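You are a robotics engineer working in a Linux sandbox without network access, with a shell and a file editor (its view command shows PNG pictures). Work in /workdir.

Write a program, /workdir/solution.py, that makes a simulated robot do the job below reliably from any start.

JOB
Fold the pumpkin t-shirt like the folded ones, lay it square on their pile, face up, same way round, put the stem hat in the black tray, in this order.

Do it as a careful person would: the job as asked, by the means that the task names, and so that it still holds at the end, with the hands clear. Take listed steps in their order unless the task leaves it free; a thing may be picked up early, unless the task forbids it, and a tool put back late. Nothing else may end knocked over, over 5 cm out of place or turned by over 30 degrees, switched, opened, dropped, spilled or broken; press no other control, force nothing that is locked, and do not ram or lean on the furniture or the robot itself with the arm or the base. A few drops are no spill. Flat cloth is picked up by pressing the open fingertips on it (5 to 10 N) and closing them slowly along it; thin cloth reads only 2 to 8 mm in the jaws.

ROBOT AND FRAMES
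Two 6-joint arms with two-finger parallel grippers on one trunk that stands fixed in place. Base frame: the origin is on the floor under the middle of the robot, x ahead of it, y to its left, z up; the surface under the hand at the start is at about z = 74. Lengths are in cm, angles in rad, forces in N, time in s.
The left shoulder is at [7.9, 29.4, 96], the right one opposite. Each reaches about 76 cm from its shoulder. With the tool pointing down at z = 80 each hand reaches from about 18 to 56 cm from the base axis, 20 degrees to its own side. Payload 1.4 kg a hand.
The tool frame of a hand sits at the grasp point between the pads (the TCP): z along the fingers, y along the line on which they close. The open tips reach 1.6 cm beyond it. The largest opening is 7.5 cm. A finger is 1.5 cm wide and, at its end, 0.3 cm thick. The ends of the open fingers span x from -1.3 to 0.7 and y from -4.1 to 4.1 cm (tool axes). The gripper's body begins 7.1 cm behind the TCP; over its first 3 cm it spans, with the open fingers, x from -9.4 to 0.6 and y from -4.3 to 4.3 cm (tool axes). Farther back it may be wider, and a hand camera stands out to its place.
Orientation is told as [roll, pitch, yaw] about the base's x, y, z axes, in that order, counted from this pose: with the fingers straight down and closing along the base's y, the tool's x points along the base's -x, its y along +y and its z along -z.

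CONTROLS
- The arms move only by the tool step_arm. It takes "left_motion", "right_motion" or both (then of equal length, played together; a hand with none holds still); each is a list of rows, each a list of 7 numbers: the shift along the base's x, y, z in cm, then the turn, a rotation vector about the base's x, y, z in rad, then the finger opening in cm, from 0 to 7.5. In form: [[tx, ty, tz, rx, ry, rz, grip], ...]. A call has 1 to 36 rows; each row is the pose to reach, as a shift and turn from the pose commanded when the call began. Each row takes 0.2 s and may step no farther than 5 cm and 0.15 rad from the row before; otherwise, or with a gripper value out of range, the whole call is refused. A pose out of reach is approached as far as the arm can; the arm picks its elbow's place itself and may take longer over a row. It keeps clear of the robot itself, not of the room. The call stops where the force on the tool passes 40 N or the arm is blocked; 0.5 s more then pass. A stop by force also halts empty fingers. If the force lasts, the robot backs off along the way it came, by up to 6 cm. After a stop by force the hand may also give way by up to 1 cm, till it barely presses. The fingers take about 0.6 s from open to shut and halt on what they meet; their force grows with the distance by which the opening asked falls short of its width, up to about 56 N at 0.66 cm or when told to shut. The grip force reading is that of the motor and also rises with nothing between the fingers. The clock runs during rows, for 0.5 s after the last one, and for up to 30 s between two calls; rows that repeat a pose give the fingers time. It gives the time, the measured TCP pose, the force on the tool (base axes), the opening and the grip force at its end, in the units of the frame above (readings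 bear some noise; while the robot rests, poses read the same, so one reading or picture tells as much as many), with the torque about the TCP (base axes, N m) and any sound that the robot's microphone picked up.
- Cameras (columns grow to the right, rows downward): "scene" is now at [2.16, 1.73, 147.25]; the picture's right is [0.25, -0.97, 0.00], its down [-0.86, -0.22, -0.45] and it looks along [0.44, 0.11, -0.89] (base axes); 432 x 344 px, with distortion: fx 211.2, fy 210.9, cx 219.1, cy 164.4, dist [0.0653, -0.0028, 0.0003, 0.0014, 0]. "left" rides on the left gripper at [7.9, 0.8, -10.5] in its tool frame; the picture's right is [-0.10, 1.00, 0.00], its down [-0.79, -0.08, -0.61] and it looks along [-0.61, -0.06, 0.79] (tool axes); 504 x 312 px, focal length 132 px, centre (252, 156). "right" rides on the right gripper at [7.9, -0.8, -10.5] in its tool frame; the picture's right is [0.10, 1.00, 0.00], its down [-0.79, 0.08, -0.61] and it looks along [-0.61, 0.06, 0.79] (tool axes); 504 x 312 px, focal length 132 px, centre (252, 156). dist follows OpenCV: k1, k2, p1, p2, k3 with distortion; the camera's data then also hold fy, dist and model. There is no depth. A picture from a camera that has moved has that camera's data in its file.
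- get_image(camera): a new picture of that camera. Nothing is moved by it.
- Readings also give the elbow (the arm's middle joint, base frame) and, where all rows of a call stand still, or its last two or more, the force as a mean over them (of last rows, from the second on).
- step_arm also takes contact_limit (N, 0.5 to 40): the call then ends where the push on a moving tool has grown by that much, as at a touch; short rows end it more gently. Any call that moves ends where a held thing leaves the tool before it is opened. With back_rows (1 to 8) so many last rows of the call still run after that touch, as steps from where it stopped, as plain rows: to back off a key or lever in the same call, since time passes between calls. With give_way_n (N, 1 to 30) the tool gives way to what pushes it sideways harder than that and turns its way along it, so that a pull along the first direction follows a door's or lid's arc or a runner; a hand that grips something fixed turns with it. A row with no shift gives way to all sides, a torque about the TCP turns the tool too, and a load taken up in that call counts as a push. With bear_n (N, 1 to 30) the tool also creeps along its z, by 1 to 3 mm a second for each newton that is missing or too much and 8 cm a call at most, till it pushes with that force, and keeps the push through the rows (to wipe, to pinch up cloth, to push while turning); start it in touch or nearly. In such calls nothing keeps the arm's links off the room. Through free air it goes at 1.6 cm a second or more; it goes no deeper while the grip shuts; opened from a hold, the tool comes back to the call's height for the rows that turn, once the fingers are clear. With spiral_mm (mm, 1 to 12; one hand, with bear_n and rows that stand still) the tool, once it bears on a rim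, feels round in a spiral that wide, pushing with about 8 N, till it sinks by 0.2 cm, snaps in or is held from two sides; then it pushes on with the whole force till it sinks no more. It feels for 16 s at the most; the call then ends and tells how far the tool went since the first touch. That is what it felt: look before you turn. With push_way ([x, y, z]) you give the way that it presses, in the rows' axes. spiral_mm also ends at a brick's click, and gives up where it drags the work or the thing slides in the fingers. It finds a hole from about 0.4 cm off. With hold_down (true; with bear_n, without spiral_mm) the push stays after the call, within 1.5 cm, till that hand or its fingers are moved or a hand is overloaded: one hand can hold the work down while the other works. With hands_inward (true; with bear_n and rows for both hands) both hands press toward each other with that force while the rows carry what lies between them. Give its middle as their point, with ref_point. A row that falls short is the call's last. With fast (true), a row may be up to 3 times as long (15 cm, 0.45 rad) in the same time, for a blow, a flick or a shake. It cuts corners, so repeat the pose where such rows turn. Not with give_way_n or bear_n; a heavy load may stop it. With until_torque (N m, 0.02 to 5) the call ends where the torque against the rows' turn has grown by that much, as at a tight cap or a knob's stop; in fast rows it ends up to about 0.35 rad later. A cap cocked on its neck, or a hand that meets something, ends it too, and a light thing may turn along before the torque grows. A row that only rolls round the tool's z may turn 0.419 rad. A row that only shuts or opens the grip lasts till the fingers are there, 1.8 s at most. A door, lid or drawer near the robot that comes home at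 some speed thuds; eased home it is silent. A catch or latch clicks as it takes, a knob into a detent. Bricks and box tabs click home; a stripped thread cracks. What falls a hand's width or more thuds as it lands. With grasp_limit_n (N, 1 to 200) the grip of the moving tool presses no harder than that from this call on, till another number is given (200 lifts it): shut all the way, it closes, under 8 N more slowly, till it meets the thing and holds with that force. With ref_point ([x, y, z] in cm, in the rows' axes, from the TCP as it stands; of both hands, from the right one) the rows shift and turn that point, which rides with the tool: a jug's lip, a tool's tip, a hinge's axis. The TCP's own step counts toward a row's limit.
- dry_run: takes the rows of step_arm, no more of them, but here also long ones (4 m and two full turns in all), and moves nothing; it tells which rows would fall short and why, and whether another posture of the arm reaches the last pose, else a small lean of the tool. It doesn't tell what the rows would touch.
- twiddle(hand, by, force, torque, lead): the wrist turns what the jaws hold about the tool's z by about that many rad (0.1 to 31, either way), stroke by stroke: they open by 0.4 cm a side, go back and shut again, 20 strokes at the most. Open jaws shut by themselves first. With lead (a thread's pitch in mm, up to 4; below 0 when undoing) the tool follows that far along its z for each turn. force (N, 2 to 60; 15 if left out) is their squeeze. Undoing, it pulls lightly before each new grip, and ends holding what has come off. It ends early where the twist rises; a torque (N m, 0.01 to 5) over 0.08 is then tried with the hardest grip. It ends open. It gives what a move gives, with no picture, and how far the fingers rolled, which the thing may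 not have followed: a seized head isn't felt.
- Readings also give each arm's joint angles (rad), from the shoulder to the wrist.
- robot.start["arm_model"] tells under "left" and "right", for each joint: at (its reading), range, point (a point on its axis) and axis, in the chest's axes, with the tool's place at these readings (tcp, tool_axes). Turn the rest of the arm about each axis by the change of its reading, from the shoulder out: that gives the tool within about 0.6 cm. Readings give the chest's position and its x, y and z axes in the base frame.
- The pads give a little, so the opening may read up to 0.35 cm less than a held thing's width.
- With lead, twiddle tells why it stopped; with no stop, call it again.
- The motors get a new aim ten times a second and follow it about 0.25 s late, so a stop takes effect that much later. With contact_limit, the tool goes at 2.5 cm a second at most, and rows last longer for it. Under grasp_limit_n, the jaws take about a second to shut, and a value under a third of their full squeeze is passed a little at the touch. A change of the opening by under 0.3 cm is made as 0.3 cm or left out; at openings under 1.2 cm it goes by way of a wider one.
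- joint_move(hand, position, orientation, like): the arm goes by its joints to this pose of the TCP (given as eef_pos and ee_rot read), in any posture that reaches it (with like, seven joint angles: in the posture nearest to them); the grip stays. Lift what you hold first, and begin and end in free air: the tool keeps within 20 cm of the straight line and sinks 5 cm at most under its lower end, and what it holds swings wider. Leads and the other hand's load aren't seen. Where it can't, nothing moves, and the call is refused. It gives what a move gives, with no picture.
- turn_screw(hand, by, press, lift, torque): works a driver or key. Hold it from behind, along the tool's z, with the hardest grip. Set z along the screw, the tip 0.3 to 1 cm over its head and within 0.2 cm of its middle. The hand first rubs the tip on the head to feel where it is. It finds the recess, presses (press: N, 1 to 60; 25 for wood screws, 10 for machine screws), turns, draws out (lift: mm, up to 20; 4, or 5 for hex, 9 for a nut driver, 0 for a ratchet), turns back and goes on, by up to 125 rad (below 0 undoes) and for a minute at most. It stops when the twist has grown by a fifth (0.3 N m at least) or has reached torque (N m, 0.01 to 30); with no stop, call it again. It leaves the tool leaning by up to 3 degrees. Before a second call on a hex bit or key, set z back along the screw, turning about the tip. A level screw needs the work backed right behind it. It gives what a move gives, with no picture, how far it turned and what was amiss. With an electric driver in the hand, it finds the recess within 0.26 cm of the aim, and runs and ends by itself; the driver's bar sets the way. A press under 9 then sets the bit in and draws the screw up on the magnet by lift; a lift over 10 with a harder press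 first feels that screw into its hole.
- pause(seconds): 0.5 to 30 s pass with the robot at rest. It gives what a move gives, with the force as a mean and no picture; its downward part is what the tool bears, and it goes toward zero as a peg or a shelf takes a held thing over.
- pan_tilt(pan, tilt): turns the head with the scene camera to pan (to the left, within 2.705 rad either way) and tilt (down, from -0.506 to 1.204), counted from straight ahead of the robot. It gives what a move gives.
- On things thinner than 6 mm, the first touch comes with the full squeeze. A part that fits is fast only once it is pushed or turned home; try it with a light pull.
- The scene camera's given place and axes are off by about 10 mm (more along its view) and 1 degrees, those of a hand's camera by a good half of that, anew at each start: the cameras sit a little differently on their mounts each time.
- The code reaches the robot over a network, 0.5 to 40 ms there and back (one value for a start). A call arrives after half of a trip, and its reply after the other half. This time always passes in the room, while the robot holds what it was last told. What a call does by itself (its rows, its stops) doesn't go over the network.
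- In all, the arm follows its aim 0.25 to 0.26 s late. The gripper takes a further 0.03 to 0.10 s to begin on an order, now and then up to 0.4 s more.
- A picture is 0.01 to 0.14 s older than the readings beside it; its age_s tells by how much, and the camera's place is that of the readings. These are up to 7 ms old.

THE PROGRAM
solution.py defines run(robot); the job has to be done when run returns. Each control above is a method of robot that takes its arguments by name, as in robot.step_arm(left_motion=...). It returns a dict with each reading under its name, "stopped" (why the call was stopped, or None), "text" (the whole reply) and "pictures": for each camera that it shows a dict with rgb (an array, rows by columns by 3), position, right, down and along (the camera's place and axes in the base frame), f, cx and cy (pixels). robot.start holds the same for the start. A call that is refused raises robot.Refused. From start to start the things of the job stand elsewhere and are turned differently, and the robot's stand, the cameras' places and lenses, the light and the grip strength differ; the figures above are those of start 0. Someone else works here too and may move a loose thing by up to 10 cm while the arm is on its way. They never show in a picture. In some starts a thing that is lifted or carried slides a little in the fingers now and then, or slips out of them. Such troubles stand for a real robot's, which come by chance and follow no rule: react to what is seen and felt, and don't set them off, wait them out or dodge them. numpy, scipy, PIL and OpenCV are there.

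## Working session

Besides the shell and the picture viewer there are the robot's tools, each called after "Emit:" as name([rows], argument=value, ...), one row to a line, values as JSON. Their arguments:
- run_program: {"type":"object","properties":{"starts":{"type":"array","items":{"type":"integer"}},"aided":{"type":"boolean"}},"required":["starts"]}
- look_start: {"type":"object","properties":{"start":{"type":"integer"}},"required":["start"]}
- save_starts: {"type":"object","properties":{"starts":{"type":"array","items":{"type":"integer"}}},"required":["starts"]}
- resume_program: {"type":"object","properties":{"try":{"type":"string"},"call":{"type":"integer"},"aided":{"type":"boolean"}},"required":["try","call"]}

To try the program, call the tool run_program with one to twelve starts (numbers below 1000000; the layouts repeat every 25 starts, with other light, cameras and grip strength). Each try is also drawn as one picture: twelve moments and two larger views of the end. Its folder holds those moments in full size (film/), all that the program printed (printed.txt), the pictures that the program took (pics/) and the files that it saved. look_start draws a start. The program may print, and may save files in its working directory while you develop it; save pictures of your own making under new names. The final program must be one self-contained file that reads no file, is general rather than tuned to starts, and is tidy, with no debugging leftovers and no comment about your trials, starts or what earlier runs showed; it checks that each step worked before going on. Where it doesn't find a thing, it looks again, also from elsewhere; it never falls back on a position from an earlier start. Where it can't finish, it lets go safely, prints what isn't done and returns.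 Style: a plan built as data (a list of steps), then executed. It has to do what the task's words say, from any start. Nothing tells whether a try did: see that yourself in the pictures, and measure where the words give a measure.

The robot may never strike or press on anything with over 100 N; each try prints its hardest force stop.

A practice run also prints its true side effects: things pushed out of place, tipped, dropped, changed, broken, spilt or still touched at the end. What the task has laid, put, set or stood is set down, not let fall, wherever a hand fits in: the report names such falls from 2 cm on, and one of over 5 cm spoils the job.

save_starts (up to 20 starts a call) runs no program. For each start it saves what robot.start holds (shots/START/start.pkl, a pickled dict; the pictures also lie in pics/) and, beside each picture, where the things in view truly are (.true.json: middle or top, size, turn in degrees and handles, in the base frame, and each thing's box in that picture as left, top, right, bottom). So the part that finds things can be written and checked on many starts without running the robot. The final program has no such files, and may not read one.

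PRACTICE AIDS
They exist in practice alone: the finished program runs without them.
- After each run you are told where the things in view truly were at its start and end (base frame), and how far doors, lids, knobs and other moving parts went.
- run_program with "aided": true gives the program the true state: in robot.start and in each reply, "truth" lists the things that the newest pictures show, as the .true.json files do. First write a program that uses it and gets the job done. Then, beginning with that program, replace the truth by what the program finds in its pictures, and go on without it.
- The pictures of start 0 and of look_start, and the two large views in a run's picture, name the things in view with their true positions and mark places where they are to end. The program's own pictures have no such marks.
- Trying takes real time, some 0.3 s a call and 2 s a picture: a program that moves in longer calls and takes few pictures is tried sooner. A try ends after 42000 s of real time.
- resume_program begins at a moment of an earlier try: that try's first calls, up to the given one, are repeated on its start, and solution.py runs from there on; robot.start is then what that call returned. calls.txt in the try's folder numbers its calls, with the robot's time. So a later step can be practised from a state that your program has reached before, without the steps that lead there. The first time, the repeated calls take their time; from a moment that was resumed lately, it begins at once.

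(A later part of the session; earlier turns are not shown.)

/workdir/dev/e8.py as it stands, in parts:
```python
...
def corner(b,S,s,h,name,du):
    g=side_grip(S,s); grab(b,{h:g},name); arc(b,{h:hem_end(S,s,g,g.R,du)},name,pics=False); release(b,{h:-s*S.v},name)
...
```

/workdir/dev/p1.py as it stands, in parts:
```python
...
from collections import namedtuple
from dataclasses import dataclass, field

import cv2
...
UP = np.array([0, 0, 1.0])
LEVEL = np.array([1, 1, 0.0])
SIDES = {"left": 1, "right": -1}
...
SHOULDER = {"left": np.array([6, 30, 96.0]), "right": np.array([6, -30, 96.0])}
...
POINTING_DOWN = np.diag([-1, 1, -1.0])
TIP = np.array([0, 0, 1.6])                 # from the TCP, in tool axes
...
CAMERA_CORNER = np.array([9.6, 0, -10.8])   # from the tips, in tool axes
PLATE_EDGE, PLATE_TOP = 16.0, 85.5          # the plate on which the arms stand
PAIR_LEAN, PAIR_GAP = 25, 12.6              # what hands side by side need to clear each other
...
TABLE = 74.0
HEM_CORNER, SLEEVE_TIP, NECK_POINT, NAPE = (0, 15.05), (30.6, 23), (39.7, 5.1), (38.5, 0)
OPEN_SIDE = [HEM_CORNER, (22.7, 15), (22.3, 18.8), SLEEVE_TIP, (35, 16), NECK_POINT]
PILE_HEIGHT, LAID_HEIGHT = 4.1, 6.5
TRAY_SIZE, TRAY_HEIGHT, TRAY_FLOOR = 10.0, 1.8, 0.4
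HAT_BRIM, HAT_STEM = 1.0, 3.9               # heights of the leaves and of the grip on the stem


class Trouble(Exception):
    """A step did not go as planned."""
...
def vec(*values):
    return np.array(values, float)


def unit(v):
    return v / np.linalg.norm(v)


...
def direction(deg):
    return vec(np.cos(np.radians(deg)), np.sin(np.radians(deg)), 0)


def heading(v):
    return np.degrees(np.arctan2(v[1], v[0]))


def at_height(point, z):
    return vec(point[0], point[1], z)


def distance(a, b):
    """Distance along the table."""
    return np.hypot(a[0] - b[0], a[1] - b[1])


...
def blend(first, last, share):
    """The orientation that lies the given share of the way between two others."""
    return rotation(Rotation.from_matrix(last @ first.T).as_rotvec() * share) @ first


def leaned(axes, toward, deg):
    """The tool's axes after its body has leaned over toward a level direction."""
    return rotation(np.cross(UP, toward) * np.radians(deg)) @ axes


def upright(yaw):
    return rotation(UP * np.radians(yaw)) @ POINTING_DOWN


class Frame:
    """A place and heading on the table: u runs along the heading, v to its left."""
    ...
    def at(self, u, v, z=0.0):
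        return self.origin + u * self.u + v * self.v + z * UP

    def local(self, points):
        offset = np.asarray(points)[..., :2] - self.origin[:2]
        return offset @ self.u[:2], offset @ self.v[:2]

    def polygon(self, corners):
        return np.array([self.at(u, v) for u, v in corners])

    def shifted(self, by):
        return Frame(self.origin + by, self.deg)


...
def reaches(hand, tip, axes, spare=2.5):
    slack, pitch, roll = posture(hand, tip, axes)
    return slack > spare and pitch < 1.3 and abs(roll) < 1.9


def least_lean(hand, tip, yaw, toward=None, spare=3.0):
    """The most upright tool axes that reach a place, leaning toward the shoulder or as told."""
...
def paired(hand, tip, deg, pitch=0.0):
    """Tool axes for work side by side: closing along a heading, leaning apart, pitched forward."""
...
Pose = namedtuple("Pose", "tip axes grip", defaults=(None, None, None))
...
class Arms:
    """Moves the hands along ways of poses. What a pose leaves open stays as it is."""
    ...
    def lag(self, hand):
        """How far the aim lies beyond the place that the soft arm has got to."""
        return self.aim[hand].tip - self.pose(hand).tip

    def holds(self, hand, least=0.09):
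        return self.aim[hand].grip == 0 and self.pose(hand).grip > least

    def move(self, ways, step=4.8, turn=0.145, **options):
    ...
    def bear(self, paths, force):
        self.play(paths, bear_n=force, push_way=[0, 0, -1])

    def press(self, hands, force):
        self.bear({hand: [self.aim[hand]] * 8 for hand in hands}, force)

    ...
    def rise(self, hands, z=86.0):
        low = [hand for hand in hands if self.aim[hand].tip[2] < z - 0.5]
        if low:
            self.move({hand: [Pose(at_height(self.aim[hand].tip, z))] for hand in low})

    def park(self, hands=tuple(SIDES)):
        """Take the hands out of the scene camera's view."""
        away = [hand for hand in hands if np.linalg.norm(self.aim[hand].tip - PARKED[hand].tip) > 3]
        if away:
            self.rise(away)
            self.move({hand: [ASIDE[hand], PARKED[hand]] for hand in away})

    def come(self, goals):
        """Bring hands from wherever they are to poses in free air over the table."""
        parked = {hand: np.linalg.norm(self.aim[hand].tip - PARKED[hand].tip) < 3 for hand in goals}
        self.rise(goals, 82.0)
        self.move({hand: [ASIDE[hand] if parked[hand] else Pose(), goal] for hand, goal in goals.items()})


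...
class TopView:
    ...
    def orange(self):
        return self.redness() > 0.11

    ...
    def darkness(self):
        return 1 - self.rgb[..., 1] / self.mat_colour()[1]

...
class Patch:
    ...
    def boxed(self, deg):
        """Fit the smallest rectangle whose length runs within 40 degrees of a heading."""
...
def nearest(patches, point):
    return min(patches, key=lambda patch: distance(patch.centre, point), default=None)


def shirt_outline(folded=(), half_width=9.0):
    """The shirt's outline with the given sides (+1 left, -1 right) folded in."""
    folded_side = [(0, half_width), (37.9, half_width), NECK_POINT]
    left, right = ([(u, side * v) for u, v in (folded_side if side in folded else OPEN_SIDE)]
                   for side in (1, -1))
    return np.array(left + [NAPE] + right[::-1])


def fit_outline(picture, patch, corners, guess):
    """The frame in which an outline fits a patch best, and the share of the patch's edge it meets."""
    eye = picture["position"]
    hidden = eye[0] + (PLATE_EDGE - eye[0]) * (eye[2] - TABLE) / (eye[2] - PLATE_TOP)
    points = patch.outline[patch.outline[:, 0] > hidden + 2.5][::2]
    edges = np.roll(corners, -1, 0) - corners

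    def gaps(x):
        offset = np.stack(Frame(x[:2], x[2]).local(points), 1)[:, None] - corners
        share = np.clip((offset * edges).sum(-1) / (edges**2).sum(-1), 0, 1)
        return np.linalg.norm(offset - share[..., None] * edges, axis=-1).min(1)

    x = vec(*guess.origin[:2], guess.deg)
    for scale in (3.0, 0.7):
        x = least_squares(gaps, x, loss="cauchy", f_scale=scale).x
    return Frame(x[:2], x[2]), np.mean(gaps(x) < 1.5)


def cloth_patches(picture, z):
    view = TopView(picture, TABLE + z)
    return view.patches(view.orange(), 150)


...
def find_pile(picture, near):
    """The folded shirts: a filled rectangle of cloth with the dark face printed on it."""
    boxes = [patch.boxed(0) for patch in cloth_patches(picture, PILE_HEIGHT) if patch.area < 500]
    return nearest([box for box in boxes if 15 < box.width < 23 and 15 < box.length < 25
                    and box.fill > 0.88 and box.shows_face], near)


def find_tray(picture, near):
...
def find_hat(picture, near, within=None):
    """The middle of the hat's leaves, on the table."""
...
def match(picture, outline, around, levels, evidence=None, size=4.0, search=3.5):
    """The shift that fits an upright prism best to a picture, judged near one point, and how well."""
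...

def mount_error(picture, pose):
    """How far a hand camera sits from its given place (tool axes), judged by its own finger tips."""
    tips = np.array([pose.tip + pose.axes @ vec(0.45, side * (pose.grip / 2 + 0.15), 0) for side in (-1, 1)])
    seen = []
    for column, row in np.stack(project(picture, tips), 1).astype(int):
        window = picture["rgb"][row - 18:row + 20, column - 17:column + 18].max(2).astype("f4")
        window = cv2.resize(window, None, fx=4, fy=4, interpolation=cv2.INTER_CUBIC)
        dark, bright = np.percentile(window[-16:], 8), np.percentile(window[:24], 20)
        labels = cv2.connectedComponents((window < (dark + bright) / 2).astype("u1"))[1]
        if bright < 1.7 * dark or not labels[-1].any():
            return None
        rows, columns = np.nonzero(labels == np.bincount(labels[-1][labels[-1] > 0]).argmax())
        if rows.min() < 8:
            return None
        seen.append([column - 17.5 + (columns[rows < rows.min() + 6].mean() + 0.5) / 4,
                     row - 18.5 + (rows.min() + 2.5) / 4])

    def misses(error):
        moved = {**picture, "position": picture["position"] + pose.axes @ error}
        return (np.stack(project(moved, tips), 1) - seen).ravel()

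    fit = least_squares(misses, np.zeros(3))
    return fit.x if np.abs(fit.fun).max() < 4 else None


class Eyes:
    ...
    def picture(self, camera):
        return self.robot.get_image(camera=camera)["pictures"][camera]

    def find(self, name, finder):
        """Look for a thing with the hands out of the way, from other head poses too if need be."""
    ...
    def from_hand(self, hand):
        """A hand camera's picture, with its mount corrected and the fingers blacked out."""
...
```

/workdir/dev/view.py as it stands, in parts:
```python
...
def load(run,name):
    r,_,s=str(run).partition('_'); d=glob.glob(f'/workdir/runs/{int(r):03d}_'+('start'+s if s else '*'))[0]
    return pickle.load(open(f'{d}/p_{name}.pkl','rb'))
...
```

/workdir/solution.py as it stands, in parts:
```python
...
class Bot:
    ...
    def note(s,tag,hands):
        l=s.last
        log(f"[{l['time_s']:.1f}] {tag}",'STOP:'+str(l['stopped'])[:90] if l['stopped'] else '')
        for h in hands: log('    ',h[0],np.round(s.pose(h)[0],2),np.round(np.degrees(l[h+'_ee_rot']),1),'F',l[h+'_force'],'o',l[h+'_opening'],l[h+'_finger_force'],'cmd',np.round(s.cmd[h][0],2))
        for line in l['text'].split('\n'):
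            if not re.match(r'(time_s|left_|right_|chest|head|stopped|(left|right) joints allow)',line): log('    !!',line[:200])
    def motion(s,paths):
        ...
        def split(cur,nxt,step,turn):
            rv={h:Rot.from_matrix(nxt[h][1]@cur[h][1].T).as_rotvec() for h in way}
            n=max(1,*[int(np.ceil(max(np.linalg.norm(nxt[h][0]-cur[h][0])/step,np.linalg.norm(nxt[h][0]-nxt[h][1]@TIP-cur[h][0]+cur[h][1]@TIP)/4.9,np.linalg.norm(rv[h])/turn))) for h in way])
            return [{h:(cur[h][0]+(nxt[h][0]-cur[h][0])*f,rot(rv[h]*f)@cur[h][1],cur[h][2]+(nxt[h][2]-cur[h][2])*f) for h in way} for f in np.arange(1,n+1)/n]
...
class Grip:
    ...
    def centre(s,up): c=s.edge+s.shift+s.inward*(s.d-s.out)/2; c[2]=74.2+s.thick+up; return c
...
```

View /workdir/v/o.png

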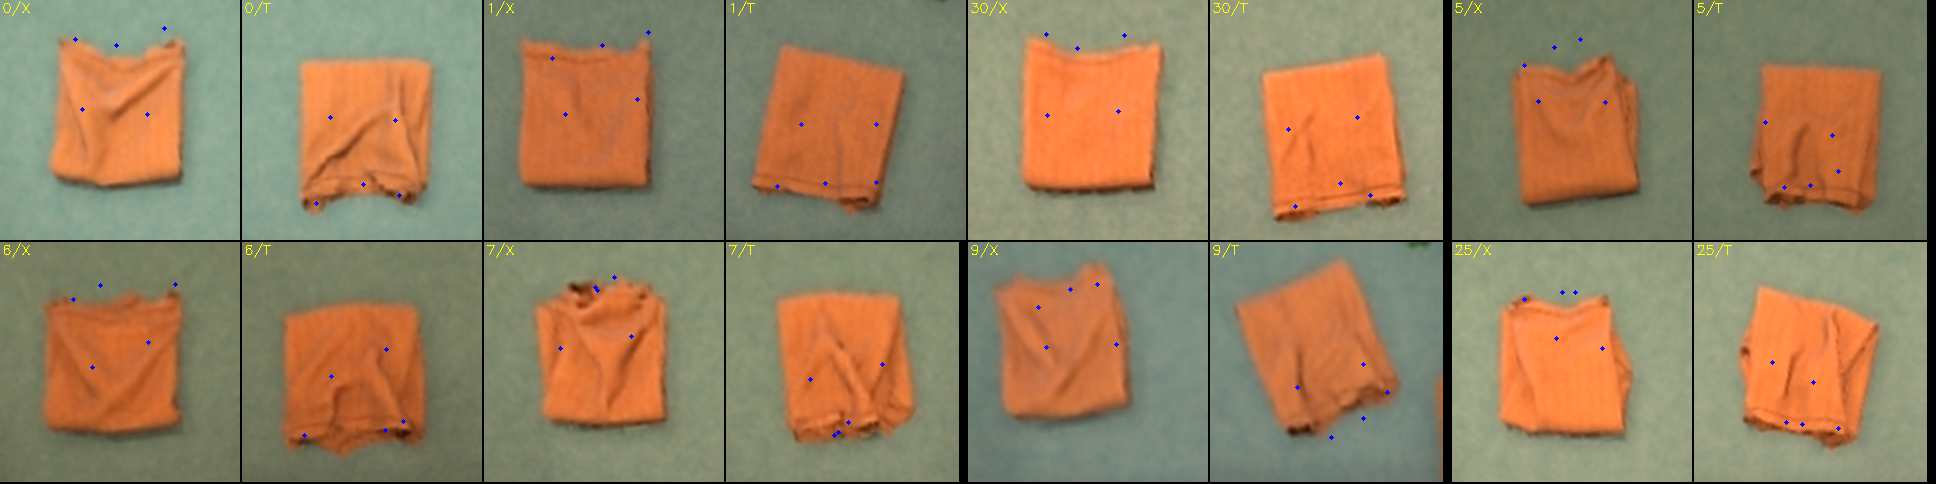

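```bash
cd /workdir/dev; cat > p2.py <<'EOF'


# ---------------------------------------------------------------- handling cloth

@dataclass
class Pinch:
    """Where and how a hand is to pinch up the edge of a cloth."""
    edge: np.ndarray        # a point of the edge
    inward: np.ndarray      # the way from there into the cloth
    axes: np.ndarray
    outline: np.ndarray     # to know the cloth by in the hand's pictures
    depth: float            # how far inside the edge the inner finger lands
    margin: float = 1.4     # how far outside it the outer finger lands
    thickness: float = 0.3
    scoop: float = 0.0      # how far the hand tips back as it shuts, to get under all the layers
    shift: np.ndarray = field(default_factory=lambda: np.zeros(3))  # where the hand's camera finds it

    @property
    def opening(self):
        return self.depth + self.margin

    def tilt(self, opening):
        """The tilt that keeps the outer finger on the table and the inner one on the cloth."""
        return min(self.scoop, self.scoop / 6 + np.degrees(np.arcsin(self.scoop / max(50 * opening, self.scoop, 1))))

    def pose(self, above, opening=None):
        middle = self.edge + self.shift + self.inward * (self.depth - self.margin) / 2
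        return Pose(at_height(middle, TABLE + 0.2 + self.thickness + above),
                    leaned(self.axes, -self.inward, self.tilt(self.opening)), opening or self.opening)

    def sight(self, picture, floor, **window):
        shift, fit = match(picture, self.outline + self.shift, self.edge + self.shift,
                           (floor, floor + self.thickness), **window)
        if fit < 0.5:
            raise Trouble("the cloth is not where it was seen")
        self.shift = self.shift + shift

    def closing(self, start, rows):
        """Rows that sweep the outer finger in while the inner one stays where it is."""
        path, first = [], self.tilt(start.grip)
        tilt = first
        for row in range(1, rows + 4):
            opening = start.grip * max(0, 1 - row / rows)
            tilt = min(tilt + 8, self.tilt(opening))
            before, now = ((gap + 0.3 * (gap > 0)) / 2 * (self.inward * np.cos(angle) - UP * np.sin(angle))
                           for gap, angle in ((start.grip, np.radians(first)), (opening, np.radians(tilt))))
            path.append(Pose(start.tip + before - now, leaned(start.axes, -self.inward, tilt - first), opening))
        return path


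def over_edges(arms, pinches, heights, opening=None):
    """Move to heights over the pinches, making up for the arms' lag and keeping a pair apart."""
    offsets = {hand: arms.lag(hand) * LEVEL for hand in pinches}
    if len(pinches) == 2:
        left, right = (pinches[hand].pose(0).tip + offsets[hand] for hand in SIDES)
        lack = max(0, PAIR_GAP - distance(left, right)) / 2 * unit(left - right)
        offsets = {hand: offsets[hand] + side * lack for hand, side in SIDES.items()}
    poses = {hand: [pinch.pose(height, opening) for height in heights] for hand, pinch in pinches.items()}
    arms.move({hand: [pose._replace(tip=pose.tip + offsets[hand]) for pose in poses[hand]]
               for hand in pinches}, step=4)


def land_on_edges(job, pinches, force):
    """Set the open fingers down astride the edges, and again where the cameras show them off."""
    arms = job.arms
    over_edges(arms, pinches, [2.5], 5.5)
    for hand, pinch in pinches.items():
        pinch.sight(job.eyes.from_hand(hand), TABLE + 0.2)
    for last in (False, False, True):
        over_edges(arms, pinches, [2.3, 0.6])
        arms.press(pinches, force)
        well_placed = True
        for hand, pinch in pinches.items():
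            tip = arms.pose(hand).tip
            floor = tip[2] - pinch.opening / 2 * np.sin(np.radians(pinch.tilt(pinch.opening)))
            pinch.sight(job.eyes.from_hand(hand), floor)
            miss_in, miss_along = Frame(tip, heading(pinch.inward)).local(pinch.pose(0).tip)
            well_placed &= -0.6 < miss_in < 0.4 and abs(miss_along) < 0.4 + 0.3 * len(pinches)
        if well_placed or last:
            return
        arms.rise(pinches, TABLE + 3.2)


def pinch_up(job, pinches, force, least=0.09):
    """Pinch up edges of the cloth. Gives where each hand's tips shut."""
    arms, shut_at = job.arms, {}
    arms.come({hand: pinch.pose(8, 5.5) for hand, pinch in pinches.items()})
    for hand, pinch in pinches.items():
        pinch.sight(job.eyes.from_hand(hand), TABLE + 0.2, size=7, search=5.5)
    for _ in range(3):
        land_on_edges(job, pinches, force)
        rows = int(max(pinch.opening for pinch in pinches.values()) / 0.7)
        arms.bear({hand: pinch.closing(arms.aim[hand], rows) for hand, pinch in pinches.items()}, force)
        shut_at.update({hand: arms.pose(hand).tip for hand in pinches})
        arms.move({hand: [Pose(at_height(arms.aim[hand].tip, shut_at[hand][2] + 1.5) + 0.3 * pinch.inward)] * 2
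                   for hand, pinch in pinches.items()})
        pinches = {hand: pinch for hand, pinch in pinches.items() if not arms.holds(hand, least)}
        if not pinches:
            return shut_at
        arms.move({hand: [Pose(grip=5.5)] * 3 for hand in pinches})
        for pinch in pinches.values():
            pinch.depth = min(pinch.depth + 0.4, 7.4 - pinch.margin)
    raise Trouble("the fingers do not get hold of the cloth")


def release(arms, hands, onward):
    """Open a little while moving on, so that the edge falls flat, and draw the fingers out."""
    way = [(0.3, 0, 1.5), (0.8, 0, 2.5), (2, 0.5, 2.5), (2, 2, 2.5)]
    paths = {hand: [Pose(arms.aim[hand].tip + on * onward + up * UP, grip=grip) for on, up, grip in way]
             for hand in hands}
    for hand, path in paths.items():
        path.append(Pose(path[-1].tip - 4 * arms.aim[hand].axes[:, 2]))
    arms.move(paths, step=1.5)


def check_hold(arms, hands):
    if not all(arms.holds(hand) for hand in hands):
        raise Trouble("the cloth slipped out of the fingers")


def swing(arms, hand, end, axes, height, bow=np.zeros((5, 3))):
    """Carry a pinched edge over in an arc, bowed sideways by the given offsets."""
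    start, way = arms.aim[hand], []
    for share in np.linspace(0, 1, 15)[1:]:
        tip = (start.tip + (end - start.tip) * (1 - np.cos(np.pi * share)) / 2
               + UP * height * np.sin(np.pi * share)
               + [np.interp(share, (0, 0.3, 0.55, 0.8, 1), offsets) for offsets in bow.T])
        way.append(Pose(tip, blend(start.axes, axes, min(1, 2 * share))))
    arms.move({hand: way + way[-1:]}, step=2.6, turn=0.13)


def carry(arms, frame, gap, way, step=2.5):
    """Carry an edge taut between both hands along a way of (u, height, pitch)."""
    strain = (arms.lag("left") - arms.lag("right")) @ frame.v / 2
    paths = {hand: [] for hand in SIDES}
    for u, z, pitch in way:
        for hand, side in SIDES.items():
            tip = frame.at(u, side * (gap / 2 - strain), z) + arms.lag(hand)
            paths[hand].append(Pose(tip, paired(hand, tip, frame.deg, pitch)))
    arms.move(paths, step=step, turn=0.13)


def part_hands(arms, frame):
    arms.move({hand: [Pose(arms.aim[hand].tip + 6 * side * frame.v + 3 * UP - 3 * frame.u)]
               for hand, side in SIDES.items()})


def drag(arms, hand, start, way, force):
    """Press the open fingers on the cloth and take it along a way of (shift, tool axes)."""
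    arms.come({hand: start._replace(tip=start.tip + 6 * UP)})
    arms.move({hand: [Pose(start.tip + arms.lag(hand) * LEVEL + 0.8 * UP)]})
    arms.press([hand], force)
    here = arms.aim[hand].tip
    arms.move({hand: [Pose(here + shift, axes) for shift, axes in way + way[-1:]]},
              step=0.8, turn=0.13, bear_n=force, push_way=[0, 0, -1])
    tip, axes, _ = arms.aim[hand]
    arms.move({hand: [Pose(tip + 4 * UP), Pose(tip + 5 * UP - 4 * axes[:, 2])]})


def crosswise(hand, tip, yaw):
    """Tool axes that close across a heading, leaning back to reach, or forward to clear the plate."""
    forward = (PLATE_EDGE + 10.5 - tip[0]) * 4.5
    if forward > 0:
        return leaned(upright(yaw), direction(yaw), min(forward, 33))
    return least_lean(hand, tip, yaw, -direction(yaw))


# ---------------------------------------------------------------- the steps

HALF_WIDTH = 9.0                            # of the folded shirt
SLEEVE_GRIP, SLEEVE_TRAVEL, SLEEVE_ARC = (29.6, 22.5), 22.8, 8.8
SLEEVE_BOW = (0, -3, -2, 2, 1.5)            # toward the hem first, so that its corner goes over too
HEM_CLEAR = 24.0                            # the least x at which hands side by side can work
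HEM_SCOOP, HEM_APEX, HEM_SHORT, HEM_DROP = 15, 18.5, 4.7, 2.5
BITE_DEPTH, BITE_SCOOP, BITE_LEAST = 4.5, 35, 0.4
LAY_END, LAY_DROP = 6.0, 6.3


class Job:
    """The robot, and what its scene camera has shown so far."""

    def __init__(self, robot):
        self.arms = Arms(robot)
        self.eyes = Eyes(robot, self.arms)
        self.bias = np.zeros(3)     # from where the scene camera sees a thing to where the hands find it
        self.shirt = None           # frame of the shirt, at the middle of its hem
        self.cloth = None           # the patch that the shirt covers
        self.pile = None            # the patch of the pile
        self.pile_frame = None      # where the hands find the pile
        self.tray = self.hat = None
        self.turned = False

    def learn_bias(self, pinches):
        self.bias = self.bias + np.mean([pinch.shift for pinch in pinches], axis=0)

    def see_shirt(self):
        """Find the shirt again, whichever of its sides are folded in by now."""
        def finder(picture):
            patch = nearest(cloth_patches(picture, 0.5), self.shirt.at(20, 0))
            if patch is None or patch.area < 450:
                return None
            frame, share = max((fit_outline(picture, patch, shirt_outline(folded), self.shirt)
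                                for folded in ((), (1,), (1, -1))), key=lambda fit: fit[1])
            return (frame, patch) if share > 0.4 else None

        self.shirt, self.cloth = self.eyes.find("shirt", finder)

    def see_packet(self):
        def finder(picture):
            patches = [patch for patch in cloth_patches(picture, 1.3)
                       if distance(patch.centre, self.pile.centre) > 12]
            patch = nearest(patches, self.cloth.centre)
            return patch and patch.boxed(0)

        self.cloth = self.eyes.find("shirt", finder)

    def outermost(self, side, first=-5, last=45):
        """The point (u, v) of the shirt's edge that lies farthest to one side, in a stretch of u."""
        u, v = self.shirt.local(self.cloth.outline)
        index = np.argmax(np.where((first < u) & (u < last), side * v, -99))
        return u[index], v[index]


def survey(job):
    job.shirt, job.cloth = job.eyes.find("shirt", find_spread_shirt)
    job.pile = job.eyes.find("pile", lambda picture: find_pile(picture, job.cloth.centre))


def calibrate(job):
    """Over the bright shirt the dark finger tips show where each hand's camera sits."""
    spots = {hand: job.shirt.at(11, 9 * side, 7) for hand, side in SIDES.items()}
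    job.arms.come({hand: Pose(tip, least_lean(hand, tip, 0), 5.5) for hand, tip in spots.items()})
    for hand in SIDES:
        error = mount_error(job.eyes.picture(hand), job.arms.pose(hand))
        if error is not None:
            job.eyes.mount[hand] = error


def side_is_in(job, side):
    job.see_shirt()
    return side * job.outermost(side, first=14)[1] < HALF_WIDTH + 4.5


def fold_side(job, side):
    """Take the sleeve by its tip over to the middle; the whole side follows it."""
    if side * job.outermost(side)[1] < SLEEVE_TIP[1] - 3:
        return tuck(job, side)
    shirt = job.shirt.shifted(job.bias)
    edge, across = shirt.at(SLEEVE_GRIP[0], side * SLEEVE_GRIP[1]), -side * shirt.v
    hand, yaw = "left", shirt.deg
    if distance(edge + SLEEVE_TRAVEL * across, SHOULDER["right"]) < distance(edge, SHOULDER["left"]) + 1 and side < 0:
        hand = "right"
    elif side < 0:
        yaw += np.clip(2.5 * edge[1], -27, 0)
    pinch = Pinch(edge, direction(yaw - 90 * side), crosswise(hand, edge, yaw),
                  shirt.polygon(shirt_outline()), depth=2.3)
    end = pinch_up(job, {hand: pinch}, 5)[hand] + SLEEVE_TRAVEL * across + 2.8 * UP
    job.learn_bias([pinch])
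    axes = least_lean(hand, end + max(SLEEVE_BOW) * shirt.u, shirt.deg, spare=2.5)
    swing(job.arms, hand, end, axes, SLEEVE_ARC, np.outer(SLEEVE_BOW, shirt.u))
    release(job.arms, [hand], across)


def hem_is_clear(job):
    return (job.shirt.origin + job.bias)[0] > HEM_CLEAR - 1.5


def pull_out(job):
    shirt = job.shirt.shifted(job.bias)
    spot, shift = shirt.at(35.3, 0, 0.4), shirt.u * (HEM_CLEAR - shirt.origin[0])
    axes = crosswise("left", spot + shift, shirt.deg)
    drag(job.arms, "left", Pose(spot, axes, 4.5), [(shift, axes)], 6)
    job.shirt = job.shirt.shifted(shift)
    job.see_shirt()


def stray_sides(job):
    return [side for side in (1, -1) if side * job.outermost(side)[1] > HALF_WIDTH + 2.7]


def tuck(job, side):
    """Turn in what sticks out farthest on one side."""
    shirt = job.shirt.shifted(job.bias)
    u, v = job.outermost(side)
    edge, across, excess = shirt.at(max(u, 1.5), v), -side * shirt.v, side * v - HALF_WIDTH
    hand = min(SIDES, key=lambda hand: distance(shirt.at(u, v / 2), SHOULDER[hand]))
    pinch = Pinch(edge, across, crosswise(hand, edge, shirt.deg), job.cloth.outline + job.bias, depth=2.3)
    end = pinch_up(job, {hand: pinch}, 5)[hand] + (2 * excess - 4.5) * across + 1.5 * UP
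    swing(job.arms, hand, end, crosswise(hand, end, shirt.deg), 0.6 * excess)
    release(job.arms, [hand], across)


def tuck_strays(job):
    tuck(job, stray_sides(job)[0])
    job.see_shirt()


def corner_pinches(frame, width, **settings):
    """A pinch for each hand on the edge of the given width that runs through a frame's origin."""
    outline = frame.polygon([(0, width / 2), (20, width / 2), (20, -width / 2), (0, -width / 2)])
    edges = {hand: frame.at(0, side * max(width / 2 - 2.4, PAIR_GAP / 2)) for hand, side in SIDES.items()}
    return {hand: Pinch(edge, frame.u, paired(hand, edge, frame.deg), outline, **settings)
            for hand, edge in edges.items()}


def take_edge(job, frame, pinches, force, **options):
    """Pinch up an edge with both hands. Gives their gap, and how far left of its middle they hold it."""
    shut_at = pinch_up(job, pinches, force, **options)
    offset = np.mean([(shut_at[hand] - pinch.edge - pinch.shift) @ frame.v for hand, pinch in pinches.items()])
    return distance(*shut_at.values()), offset


def sight_corners(job, frame, outline, corner, levels, **window):
    """The frame of an outline as both hand cameras find it, each by the corner on its side."""
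    shifts = []
    for hand, side in SIDES.items():
        shift, fit = match(job.eyes.from_hand(hand), frame.polygon(outline),
                           frame.at(corner[0], side * corner[1]), levels, **window)
        if fit > 0.5:
            shifts.append(shift)
    return frame.shifted(np.mean(shifts, axis=0)) if shifts else frame


def fold_across(job):
    """Lift the hem till the shirt slides within reach, then lay it on the shoulders."""
    arms, shirt = job.arms, job.shirt.shifted(job.bias)
    left, right = (job.outermost(side, last=3)[1] for side in (1, -1))
    hem = shirt.shifted(shirt.v * (left + right) / 2)
    pinches = corner_pinches(hem, left - right + 0.4, depth=2.4, thickness=0.8, scoop=HEM_SCOOP)
    gap, offset = take_edge(job, hem, pinches, 6)
    job.learn_bias(pinches.values())
    shirt = job.shirt.shifted(job.bias)
    carry(arms, shirt.shifted(offset * shirt.v), gap + 2, [(2.5, 6, 0), (2.5, 11, -5), (2.5, HEM_APEX, -10)])
    check_hold(arms, SIDES)
    shirt = shirt.shifted(shirt.u * min(0, 2.5 + 45.5 - HEM_APEX - NAPE[0]))
    end = NAPE[0] - HEM_SHORT
    for stop, search in (((end - 11, 13.5, -5), 5.0), ((end - 4.5, 7, 0), 3.0)):
        carry(arms, shirt.shifted(offset * shirt.v), gap + 2, [stop])
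        shirt = sight_corners(job, shirt, shirt_outline((1, -1)), (38.5, 7.5), (TABLE + 0.2, TABLE + 0.9),
                              size=search + 1, search=search)
    carry(arms, shirt.shifted(offset * shirt.v), gap + 2, [(end - 2, HEM_DROP + 1, 0)] + [(end, HEM_DROP, 0)] * 2, 2)
    release(arms, SIDES, shirt.u)
    part_hands(arms, shirt)


def is_packet(job):
    job.see_packet()
    return job.cloth.length < 26


def is_turned(job):
    return job.turned and abs(job.cloth.frame.deg) < 9


def turn_packet(job):
    """Turn the packet on the table till its open end faces the robot."""
    packet = job.cloth.frame.shifted(job.bias)
    by = -1.15 * packet.deg if job.turned else -192 - packet.deg
    yaw = heading(packet.origin - SHOULDER["left"]) - by / 2
    shift = vec(39.5, job.pile.centre[1] + job.bias[1] + 31.5, TABLE) - packet.origin
    drag(job.arms, "left", Pose(packet.at(0, 0, 2.5), upright(yaw), 7.4),
         [(shift * share, upright(yaw + by * share)) for share in (0.25, 0.5, 0.75, 1)], 10)
    job.turned = True
    job.arms.move({"left": [Pose(job.arms.aim["left"].tip + 3 * UP, upright(yaw + by / 2))]})
    job.see_packet()


def measure_pile(job):
    """Find the pile's far corners with the hands where they will end up laying the shirt."""
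    job.pile = job.eyes.find("pile", lambda picture: find_pile(picture, job.pile.centre))
    pile = job.pile.frame.shifted(job.bias + job.pile.frame.u)
    spots = {hand: pile.at(5, 8 * side, 12) for hand, side in SIDES.items()}
    job.arms.come({hand: Pose(tip, paired(hand, tip, pile.deg), 4) for hand, tip in spots.items()})
    for _ in range(2):
        carry(job.arms, pile, 14, [(5, PILE_HEIGHT + 3, 0)], 4)
        pile = sight_corners(job, pile, PILE_OUTLINE, (8.5, 7.5), (TABLE + 0.3, TABLE + PILE_HEIGHT - 0.5))
    job.pile_frame = pile
    job.arms.rise(SIDES, 88)


def lay_on_pile(job):
    """Take the packet by its open end, let it hang, and lay it over away from the robot."""
    arms, packet = job.arms, job.cloth.frame.shifted(job.bias)
    near = packet.shifted(-packet.u * (job.cloth.length / 2 + 0.3))
    pinches = corner_pinches(near, job.cloth.width + 0.6, depth=BITE_DEPTH, margin=1.0, thickness=1.0, scoop=BITE_SCOOP)
    gap, offset = take_edge(job, near, pinches, 7, least=BITE_LEAST)
    near = near.shifted(np.mean([pinch.shift for pinch in pinches.values()], axis=0) + offset * near.v)
    carry(arms, near, gap + 1.6, [(4, 6, 0), (5.5, 11, 0)])
    check_hold(arms, SIDES)
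    carry(arms, near, gap + 1.6, [(7.5, 16, 0), (10, 21, -5), (10, 23.5, -10)])
    pile = job.pile_frame.shifted(offset * job.pile_frame.v)
    carry(arms, pile, gap + 1.6, [(-5, 23.5, -10), (-8.5, 23.5, -10)])
    check_hold(arms, SIDES)
    carry(arms, pile, gap + 1.6, [(-8.5, 21.5, -10), (-6, 19.5, -5), (-1, 15.5, 0), (3, 10.5, 5)], 2)
    carry(arms, pile, gap + 1.6, [(LAY_END - 0.5, LAY_DROP + 1, 8)] + [(LAY_END, LAY_DROP, 8)] * 2, 2)
    release(arms, SIDES, pile.u)
    part_hands(arms, pile)


def is_on_pile(job):
    """Nothing is left of the shirt on the table, and the pile shows its face."""
    patches = job.eyes.find("pile", lambda picture: cloth_patches(picture, LAID_HEIGHT) or None)
    stack = nearest(patches, job.pile.centre).boxed(0)
    return (nearest(patches, job.cloth.centre) is stack or distance(nearest(patches, job.cloth.centre).centre, job.cloth.centre) > 15) and stack.shows_face


def stem_grip(job, hand, place, leans=range(20, 50, 2)):
    """The tool's axes for holding the hat at a place, with the hand's camera clear of the pile."""
    straight = heading(place - SHOULDER[hand])
    for swerve in sorted(range(-60, 61, 10), key=abs):
        for lean in leans:
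            axes = leaned(upright(straight + swerve), -direction(straight + swerve), lean)
            tip = place + HAT_STEM * UP + axes @ TIP
            camera = tip + axes @ CAMERA_CORNER
            beside = np.abs(job.pile_frame.local(camera)).max() > HALF_WIDTH + 6
            if reaches(hand, tip, axes) and (beside or camera[2] > TABLE + LAID_HEIGHT + 2.5):
                return axes, lean
    return None, None


def over_hat(arms, hand, place, axes, heights, grip=None):
    return [Pose(place + (HAT_STEM + height) * UP + axes @ TIP + arms.lag(hand), axes, grip) for height in heights]


def take_hat(job):
    """Take the hat by its stem. Gives the hand that holds it, its lean, and how high it holds it."""
    arms, hat = job.arms, job.hat + job.bias
    hand = next((hand for hand in ("right", "left") if stem_grip(job, hand, hat)[1]), None)
    if hand is None:
        raise Trouble("the hat is out of reach")
    axes, lean = stem_grip(job, hand, hat)
    arms.come({hand: over_hat(arms, hand, hat, axes, [12], 7)[0]})
    for height in (12, 4, 4, 4, 4):
        arms.move({hand: over_hat(arms, hand, hat, axes, [height])})
        seen = find_hat(job.eyes.from_hand(hand), hat, within=14)
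        if seen is None:
            raise Trouble("the hat is not where it was seen")
        moved, hat = distance(seen, hat), seen
        if height < 12 and moved < 0.8:
            break
        if moved > 2.5:
            axes, lean = stem_grip(job, hand, hat)
            if axes is None:
                raise Trouble(f"the hat is out of the {hand} hand's reach")
    arms.move({hand: over_hat(arms, hand, hat, axes, [1.5])})
    arms.move({hand: over_hat(arms, hand, hat, axes, [0, 0])})
    arms.move({hand: [Pose(grip=0)]}, grasp_limit_n=15)
    held_at = (arms.pose(hand).tip - axes @ TIP)[2] - TABLE - HAT_STEM
    arms.move({hand: [Pose(arms.aim[hand].tip + 12 * UP)]}, step=2.5)
    if not arms.holds(hand, 0.7):
        raise Trouble("the fingers missed the hat")
    return hand, lean, held_at


def move_hat(job):
    """Set the hat in the tray or, with the left hand, down where the right one reaches it."""
    arms = job.arms
    hand, lean, held_at = take_hat(job)
    tray = job.tray.shifted(job.bias)
    place = tray.at(0, 0, TRAY_FLOOR) if hand == "right" else HANDOVER
    axes, _ = stem_grip(job, hand, place, [lean])
    if axes is None:
        raise Trouble("the tray is out of reach")
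    for height in (12, 5):
        arms.move({hand: over_hat(arms, hand, place, axes, [height])}, step=2.5, turn=0.1)
        if hand == "right":
            tray = tray.shifted(sight_tray(job.eyes.from_hand(hand), tray))
            place = tray.at(0, 0, TRAY_FLOOR)
    if not arms.holds(hand, 0.7):
        raise Trouble("the hat slipped out of the fingers")
    arms.move({hand: over_hat(arms, hand, place, axes, [held_at + 1.5])}, step=2)
    arms.move({hand: over_hat(arms, hand, place, axes, [held_at - 0.2] * 2)}, step=0.7)
    arms.move({hand: [Pose(grip=5)] * 3}, grasp_limit_n=200)
    tip = arms.aim[hand].tip
    arms.move({hand: [Pose(tip + 4 * UP), Pose(tip + 13 * UP)]})


def hat_is_in_tray(job):
    job.tray = job.eyes.find("tray", lambda picture: find_tray(picture, job.pile.centre))
    job.hat = job.eyes.find("hat", lambda picture: find_hat(picture, job.tray.origin))
    return np.abs(job.tray.local(job.hat)).max() < 2.8


# ---------------------------------------------------------------- the plan

Step = namedtuple("Step", "name act done tries", defaults=(None, 2))

PLAN = [
    Step("find the shirt and the pile", survey),
    Step("check the hand cameras", calibrate),
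    Step("fold the left side in", partial(fold_side, side=1), partial(side_is_in, side=1), 3),
    Step("fold the right side in", partial(fold_side, side=-1), partial(side_is_in, side=-1), 3),
    Step("pull the hem clear of the robot", pull_out, hem_is_clear, 3),
    Step("tuck in what sticks out", tuck_strays, lambda job: not stray_sides(job), 4),
    Step("fold the hem up to the collar", fold_across, is_packet),
    Step("turn the folded shirt round", turn_packet, is_turned, 4),
    Step("measure the pile", measure_pile),
    Step("lay the shirt on the pile", lay_on_pile, is_on_pile),
    Step("put the hat in the tray", move_hat, hat_is_in_tray, 6),
]


def let_go(arms):
    """Set down whatever the hands hold, open them and raise them."""
    holding = [hand for hand in SIDES if arms.holds(hand)]
    if holding:
        arms.move({hand: [Pose(at_height(arms.aim[hand].tip, TABLE + 2))] for hand in holding}, contact_limit=10)
        arms.move({hand: [Pose(grip=5)] * 3 for hand in holding}, grasp_limit_n=200)
    arms.rise(SIDES, 88)


def carry_out(job, step):
    """Act till the step's check finds it done; a step without one checks itself as it goes."""
    for tries_left in range(step.tries, -1, -1):
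        try:
            if step.done and step.done(job):
                return True
            if tries_left:
                step.act(job)
                if not step.done:
                    return True
        except (Trouble, job.arms.robot.Refused) as trouble:
            print(f"Trouble in '{step.name}': {trouble}")
            with suppress(Trouble, job.arms.robot.Refused):
                let_go(job.arms)
    return False


def run(robot):
    job = Job(robot)
    for index, step in enumerate(PLAN):
        if not carry_out(job, step):
            print("Not done:", "; ".join(step.name for step in PLAN[index:]))
            break
    with suppress(Trouble, robot.Refused):
        job.arms.park()
EOF
python3 - <<'EOF'
s=open('p1.py').read()
s=s.replace("from dataclasses import dataclass, field\n","from contextlib import suppress\nfrom dataclasses import dataclass, field\nfrom functools import partial\n")
s=s.replace("PILE_HEIGHT, LAID_HEIGHT = 4.1, 6.5\n","""PILE_OUTLINE = [(-9.9, 8.7), (8.1, 8.7), (9.9, 5.1), (8.7, 0), (9.9, -5.1), (8.1, -8.7), (-9.9, -8.7)]
PILE_HEIGHT, LAID_HEIGHT = 4.1, 6.5
""")
s=s.replace("# heights of the leaves and of the grip on the stem\n","# heights of the leaves and of the grip on the stem\nHANDOVER = np.array([50, 2, TABLE])         # a free spot that both hands reach\n")
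s=s.replace("for scale in (3.0, 0.7):","for scale in (3.0, 1.3):")
s=s.replace('''def mount_error(picture, pose):''','''def sight_tray(picture, tray):
    """The shift that brings the tray's frame to where a hand camera shows the tray."""
    corners = tray.polygon(TRAY_SIZE / 2 * np.array([(1, 1), (1, -1), (-1, -1), (-1, 1)]))
    return match(picture, corners, tray.origin, (TABLE, TABLE + TRAY_HEIGHT), size=16, search=11,
                 evidence=lambda view: np.where(view.orange(), -1, (view.darkness() - 0.55) / 0.15))[0]


def mount_error(picture, pose):''')
open('p1.py','w').write(s)
EOF
head -5 /workdir/runs/019_start0/calls.txt; ls /workdir/runs/019_start0 | head -30; python3 -c "
import pickle;p,r,l=pickle.load(open('/workdir/runs/019_start0/p_Y.pkl','rb'))
for t in r['truth']: 
    if any(k in t['name'] for k in ('shirt','hat','tray')): print(t)"
```

```text
1 1.1 s pan_tilt
2 2.9 s step_arm
3 3.0 s get_image
4 3.0 s get_image
5 5.0 s step_arm
calls.txt
film
film.png
log.txt
p_T.pkl
p_Y.pkl
p_s.pkl
p_y2.pkl
p_y2r.pkl
p_y2s.pkl
p_y3.pkl
p_y4.pkl
p_y5.pkl
p_yl0.pkl
p_yl1.pkl
p_yl3.pkl
p_ylh.pkl
p_yr0.pkl
p_yr1.pkl
p_yr3.pkl
p_yrh.pkl
p_ys.pkl
pics
printed.txt
solution.py
{'name': 'pumpkin t-shirt', 'centre': [28.8, -16.0, 79.2], 'corners': [[39.2, -7.0, 75.5], [20.6, -7.7, 79.2], [22.1, -24.9, 79.7], [39.7, -24.6, 79.1]], 'top_z': 81.9, 'own_corners': [[40.1, -10.1, 77.8], [39.7, -21.4, 79.1], [27.4, -12.0, 79.6], [29.4, -18.6, 78.6]], 'lies_open': 0.29, 'neck': [36.1, -17.1, 78.8]}
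{'name': 'stem hat', 'centre': [62.2, -5.8, 76.3], 'size': [4.8, 4.8, 4.6], 'yaw': 137.0, 'tilt': 0, 'foot_top_z': [74.0, 78.6]}
{'name': 'tray', 'top': [47.7, -21.5, 74.4], 'size': [9.4, 9.4], 'yaw': -90.0}
{'name': 'folded pumpkin t-shirt', 'centre': [28.5, -16.6, 77.0], 'size': [18.0, 19.9, 2.0], 'yaw': -89.0, 'tilt': 0, 'foot_top_z': [76.0, 78.1]}
{'name': 'folded pumpkin t-shirt', 'centre': [29.2, -17.2, 75.0], 'size': [18.0, 19.9, 2.0], 'yaw': -91.0, 'tilt': 0, 'foot_top_z': [73.7, 76.2]}
{'name': 'black tray', 'centre': [47.7, -21.5, 74.9], 'size': [10.0, 10.0, 1.8], 'yaw': -90.0, 'tilt': 0, 'foot_top_z': [74.0, 75.8]}
```

```bash
cd /workdir/dev; cat > debug.py <<'EOF'


# ================= development only =================
import os, re, pickle, glob
_m = re.search(r'(\d+)_start(\d+)', os.getcwd())
RUN, START = (int(_m[1]), int(_m[2])) if _m else (0, int(os.environ.get('START', 0)))
_LOG = open('log.txt', 'w')
np.set_printoptions(precision=2, suppress=True, linewidth=200)
def log(*a): print(*a, file=_LOG, flush=True)
class D: step = 0; calls = 0; count = {}; resume = None; stop = 99; tag = ''; truth = []
def _caller():
    import sys
    f = sys._getframe(2); names = []
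    while f:
        if f.f_code.co_name not in ('move', 'play', 'bear', 'call', '<dictcomp>', '<listcomp>', '<genexpr>', 'picture', 'from_hand'): names.append(f.f_code.co_name)
        f = f.f_back
    return names[0]
class Proxy:
    def __init__(s, robot): s._r = robot; s.start = robot.start; s.Refused = robot.Refused; s.last = robot.start
    def __getattr__(s, name):
        def call(**kw):
            D.calls += 1
            r = getattr(s._r, name)(**kw)
            if name == 'step_arm':
                s.last = r; out = f"{D.calls} [{r['time_s']:.0f}] {_caller()}"
                for h in SIDES:
                    if h + '_motion' in kw:
                        R = Rotation.from_euler('xyz', r[h + '_ee_rot']).as_matrix() @ POINTING_DOWN
                        out += f" {h[0]}{np.round(r[h + '_eef_pos'] + R @ TIP, 1)}{np.degrees(r[h + '_ee_rot']).round().astype(int)} F{np.round(r[h + '_force']).astype(int)} o{r[h + '_opening']}/{r[h + '_finger_force']:.0f}"
                log(re.sub(r'\[ +', '[', re.sub(' +', ' ', out)), ('STOP ' + str(r['stopped'])[:100]) if r['stopped'] else '')
                for line in r['text'].split('\n'):
                    if not re.match(r'(time_s|left_|right_|chest|head|stopped|(left|right) joints allow)', line): log('  !!', line[:160])
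            if name == 'get_image':
                cam = kw['camera']; key = f"{D.step}{cam[0]}"; D.count[key] = D.count.get(key, -1) + 1
                data = (r['pictures'][cam], {k: v for k, v in r.items() if k != 'pictures'}, {k: v for k, v in s.last.items() if k != 'pictures'})
                for n in [f"{key}{D.count[key]}"] + [f"S{D.step}"] * (cam == 'scene'): pickle.dump(data, open(f'p_{n}.pkl', 'wb'))
                D.truth = r.get('truth') or []
                T = [t for t in D.truth if t['name'] == ('stem hat' if D.step == len(PLAN) - 1 else 'pumpkin t-shirt')]
                log(f"{D.calls} pic {key}{D.count[key]}", *(([T[0]['own_corners'], T[0]['neck'], T[0]['top_z']] if 'neck' in T[0] else [T[0]['centre'], T[0]['tilt']]) if T else []))
            return r
        return call
def _logged(name, show):
    f = globals()[name]
    def g(*a, **k):
        r = f(*a, **k); log('  >', name, show(r, a)); return r
    globals()[name] = g
_logged('match', lambda r, a: f"{r[0][:2]} q{r[1]:.2f} at {(a[2] + r[0])[:2]}")
_logged('mount_error', lambda r, a: r); _logged('find_hat', lambda r, a: r); _logged('take_edge', lambda r, a: np.array(r))
def _plain(v):
    if isinstance(v, (Frame, Patch)): return ('@', type(v).__name__, _plain(vars(v)))
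    if isinstance(v, Pose): return ('@', 'Pose', v._asdict())
    return {k: _plain(x) for k, x in v.items()} if isinstance(v, dict) else v
def _rich(v):
    if isinstance(v, tuple) and v and isinstance(v[0], str) and v[0] == '@':
        if v[1] == 'Pose': return Pose(**v[2])
        o = object.__new__(globals()[v[1]]); vars(o).update(_rich(v[2])); return o
    return {k: _rich(x) for k, x in v.items()} if isinstance(v, dict) else v
def peek(job, *cams):
    for c in cams: job.eyes.picture(c)
_carry_out = carry_out
def carry_out(job, step):
    D.step = PLAN.index(step)
    if D.step > D.stop: return True
    if D.resume:
        if D.step < D.resume[1]: return True
        st = _rich(pickle.load(open(f'/workdir/runs/{D.resume[0]:03d}_start{START}/state{D.step}.pkl', 'rb'))); D.resume = None
        job.arms.aim = st.pop('aim'); job.eyes.mount = st.pop('mount'); job.eyes.head = st.pop('head'); D.calls = st.pop('calls'); vars(job).update(st)
    st = {k: v for k, v in vars(job).items() if k not in ('arms', 'eyes')}
    pickle.dump(_plain(dict(st, aim=job.arms.aim, mount=job.eyes.mount, head=job.eyes.head, calls=D.calls)), open(f'state{D.step}.pkl', 'wb'))
    log(f"== {D.step} {step.name} (call {D.calls}) bias {job.bias[:2]}")
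    ok = _carry_out(job, step)
    c = job.cloth
    if c is not None: log('  > after:', ok, 'shirt', job.shirt.origin[:2], round(job.shirt.deg, 1), *(('box', c.frame.origin[:2], c.frame.deg, np.array([c.length, c.width, c.fill])) if c.frame else ('out', np.array(job.outermost(1)), np.array(job.outermost(-1)))))
    return ok
_print = print
def print(*a, **k):
    if 'file' not in k: log('  PRINT', *a)
    _print(*a, **k)
_run = run
def run(robot):
    _run(Proxy(robot))
    if D.stop < 99: robot.pan_tilt(pan=2.6, tilt=-.4)
_release = release
def release(arms, hands, onward):
    for h in list(hands)[:1]: arms.robot.get_image(camera=h)
    _release(arms, hands, onward)
    for h in list(hands)[:1]: arms.robot.get_image(camera=h)
_check_hold = check_hold
def check_hold(arms, hands):
    for h in hands: arms.robot.get_image(camera=h)
    _check_hold(arms, hands)
EOF
cat > mk.sh <<'EOF'
#!/bin/bash
cd /workdir/dev
if [ "$1" = final ]; then cat p1.py p2.py > ../solution.py; else cat p1.py p2.py debug.py var.py > ../solution.py; fi
python3 -c "import ast;ast.parse(open('/workdir/solution.py').read())"; wc -l ../solution.py
EOF
chmod +x mk.sh; echo "" > var.py
cat > fake.py <<'EOF'
# offline smoke test: an ideal robot that returns saved pictures
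import sys,pickle,glob,json,os,numpy as np,runpy
from scipy.spatial.transform import Rotation as Rot
from view import load
def things(n): return json.load(open(glob.glob(f'/workdir/shots/{n}/pics/*scene.true.json')[0]))['things']
def centre(n,name): return np.array([t for t in things(n) if t['name']==name][0]['centre'])*[1,1,0]
class Fake:
    class Refused(Exception): pass
    def __init__(s,n):
        s.start=pickle.load(open(f'/workdir/shots/0/start.pkl','rb')); s.s=dict(s.start); s.s['stopped']=None; s.s['text']=''; s.phase=0; s.n=n
    def step_arm(s,**kw):
        s.s=dict(s.s); n=None
        for h in ('left','right'):
            m=kw.get(h+'_motion')
            if m is None: continue
            m=np.array(m); assert len(m)<=36 and n in (None,len(m)); n=len(m)
            full=np.vstack([np.zeros(7),m]); st=np.linalg.norm(np.diff(full[:,:3],axis=0),axis=1).max(); r=Rot.from_rotvec(full[:,3:6]); tr=(r[1:]*r[:-1].inv()).magnitude().max()
            assert st<=5 and tr<=.15 and m[:,6].min()>=0 and m[:,6].max()<=7.5,(st,tr)
            s.s[h+'_eef_pos']=np.array(s.s[h+'_eef_pos'])+m[-1,:3]; s.s[h+'_ee_rot']=list((Rot.from_rotvec(m[-1,3:6])*Rot.from_euler('xyz',s.s[h+'_ee_rot'])).as_euler('xyz'))
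            s.s[h+'_opening']=round(max(.8,m[-1,6]),2)
            if 'bear_n' in kw: s.s[h+'_eef_pos'][2]=75.8
        s.s['time_s']+=.2*n+.5; return s.s
    def get_image(s,camera):
        if camera!='scene': return s.s
        p=[s.start['pictures']['scene'],None,load('15_0','B')[0],load('15_0','P')[0],load('15_0','X')[0],load('15_0','T')[0],load('19_0','Y')[0],load('19_0','Y')[0]][s.phase]
        if p is None: p=dict(s.start['pictures']['scene'])
        d=centre(s.n,'pumpkin t-shirt')-centre(0,'pumpkin t-shirt'); d[0]*=s.phase<3
        return {**s.s,'pictures':{'scene':{**p,'position':p['position']+d}}}
    def pan_tilt(s,**k): return s.s
    def pause(s,**k): return s.s
os.makedirs('/tmp/f',exist_ok=True); os.chdir('/tmp/f')
for n in sys.argv[1:]:
    os.environ['START']=n; g=runpy.run_path('/workdir/solution.py'); G=g['run'].__globals__; r=Fake(int(n)%25)
    G['match']=lambda *a,**k:(np.zeros(3),1.); G['mount_error']=lambda *a:np.zeros(3)
    fh=G['find_hat']; G['find_hat']=lambda p,near,within=None: near if within else (near if r.phase==7 else fh(p,near))
    def stepper(st,phase):
        def act(job): st.act(job); r.phase=phase; job.see_shirt() if phase==3 else job.see_packet() if phase==5 else 0
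        return st._replace(act=act)
    P=G['PLAN']
    for i,st in enumerate(P):
        for key,ph in (('left side',1),('right side',2),('pull',3),('hem up',4),('round',5),('lay the',6),('hat',7)):
            if key in st.name: P[i]=stepper(st,ph)
        if 'left side' in st.name: P[i]=P[i]._replace(done=lambda job,d=st.done:d(job) or r.phase>=1)
    if 'D' in G: G['D'].resume=None
    g['run'](r); print(n,'t',round(r.s['time_s']))
EOF
./mk.sh; python3 fake.py 0; grep -E "^==|after|PRINT" /tmp/f/log.txt
```

```text
1163 ../solution.py
Not done: pull the hem clear of the robot; tuck in what sticks out; fold the hem up to the collar; turn the folded shirt round; measure the pile; lay the shirt on the pile; put the hat in the tray
0 t 85
== 0 find the shirt and the pile (call 0) bias [0. 0.]
  > after: True shirt [17.85 17.87] -0.0 out [30.39 23.39] [ 30.16 -23.11]
== 1 check the hand cameras (call 4) bias [0. 0.]
  > after: True shirt [17.85 17.87] -0.0 out [30.39 23.39] [ 30.16 -23.11]
== 2 fold the left side in (call 7) bias [0. 0.]
  > after: True shirt [17.7  17.86] 0.0 out [29.55 23.13] [ 31.04 -22.87]
== 3 fold the right side in (call 26) bias [0. 0.]
  > after: True shirt [17.82 18.3 ] -0.1 out [12.66  8.97] [ 1.69 -9.05]
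== 4 pull the hem clear of the robot (call 43) bias [0. 0.]
  > after: False shirt [22.17 18.54] -1.2 out [4.15 9.05] [ 1.02 -9.02]
  PRINT Not done: pull the hem clear of the robot; tuck in what sticks out; fold the hem up to the collar; turn the folded shirt round; measure the pile; lay the shirt on the pile; put the hat in the tray
```

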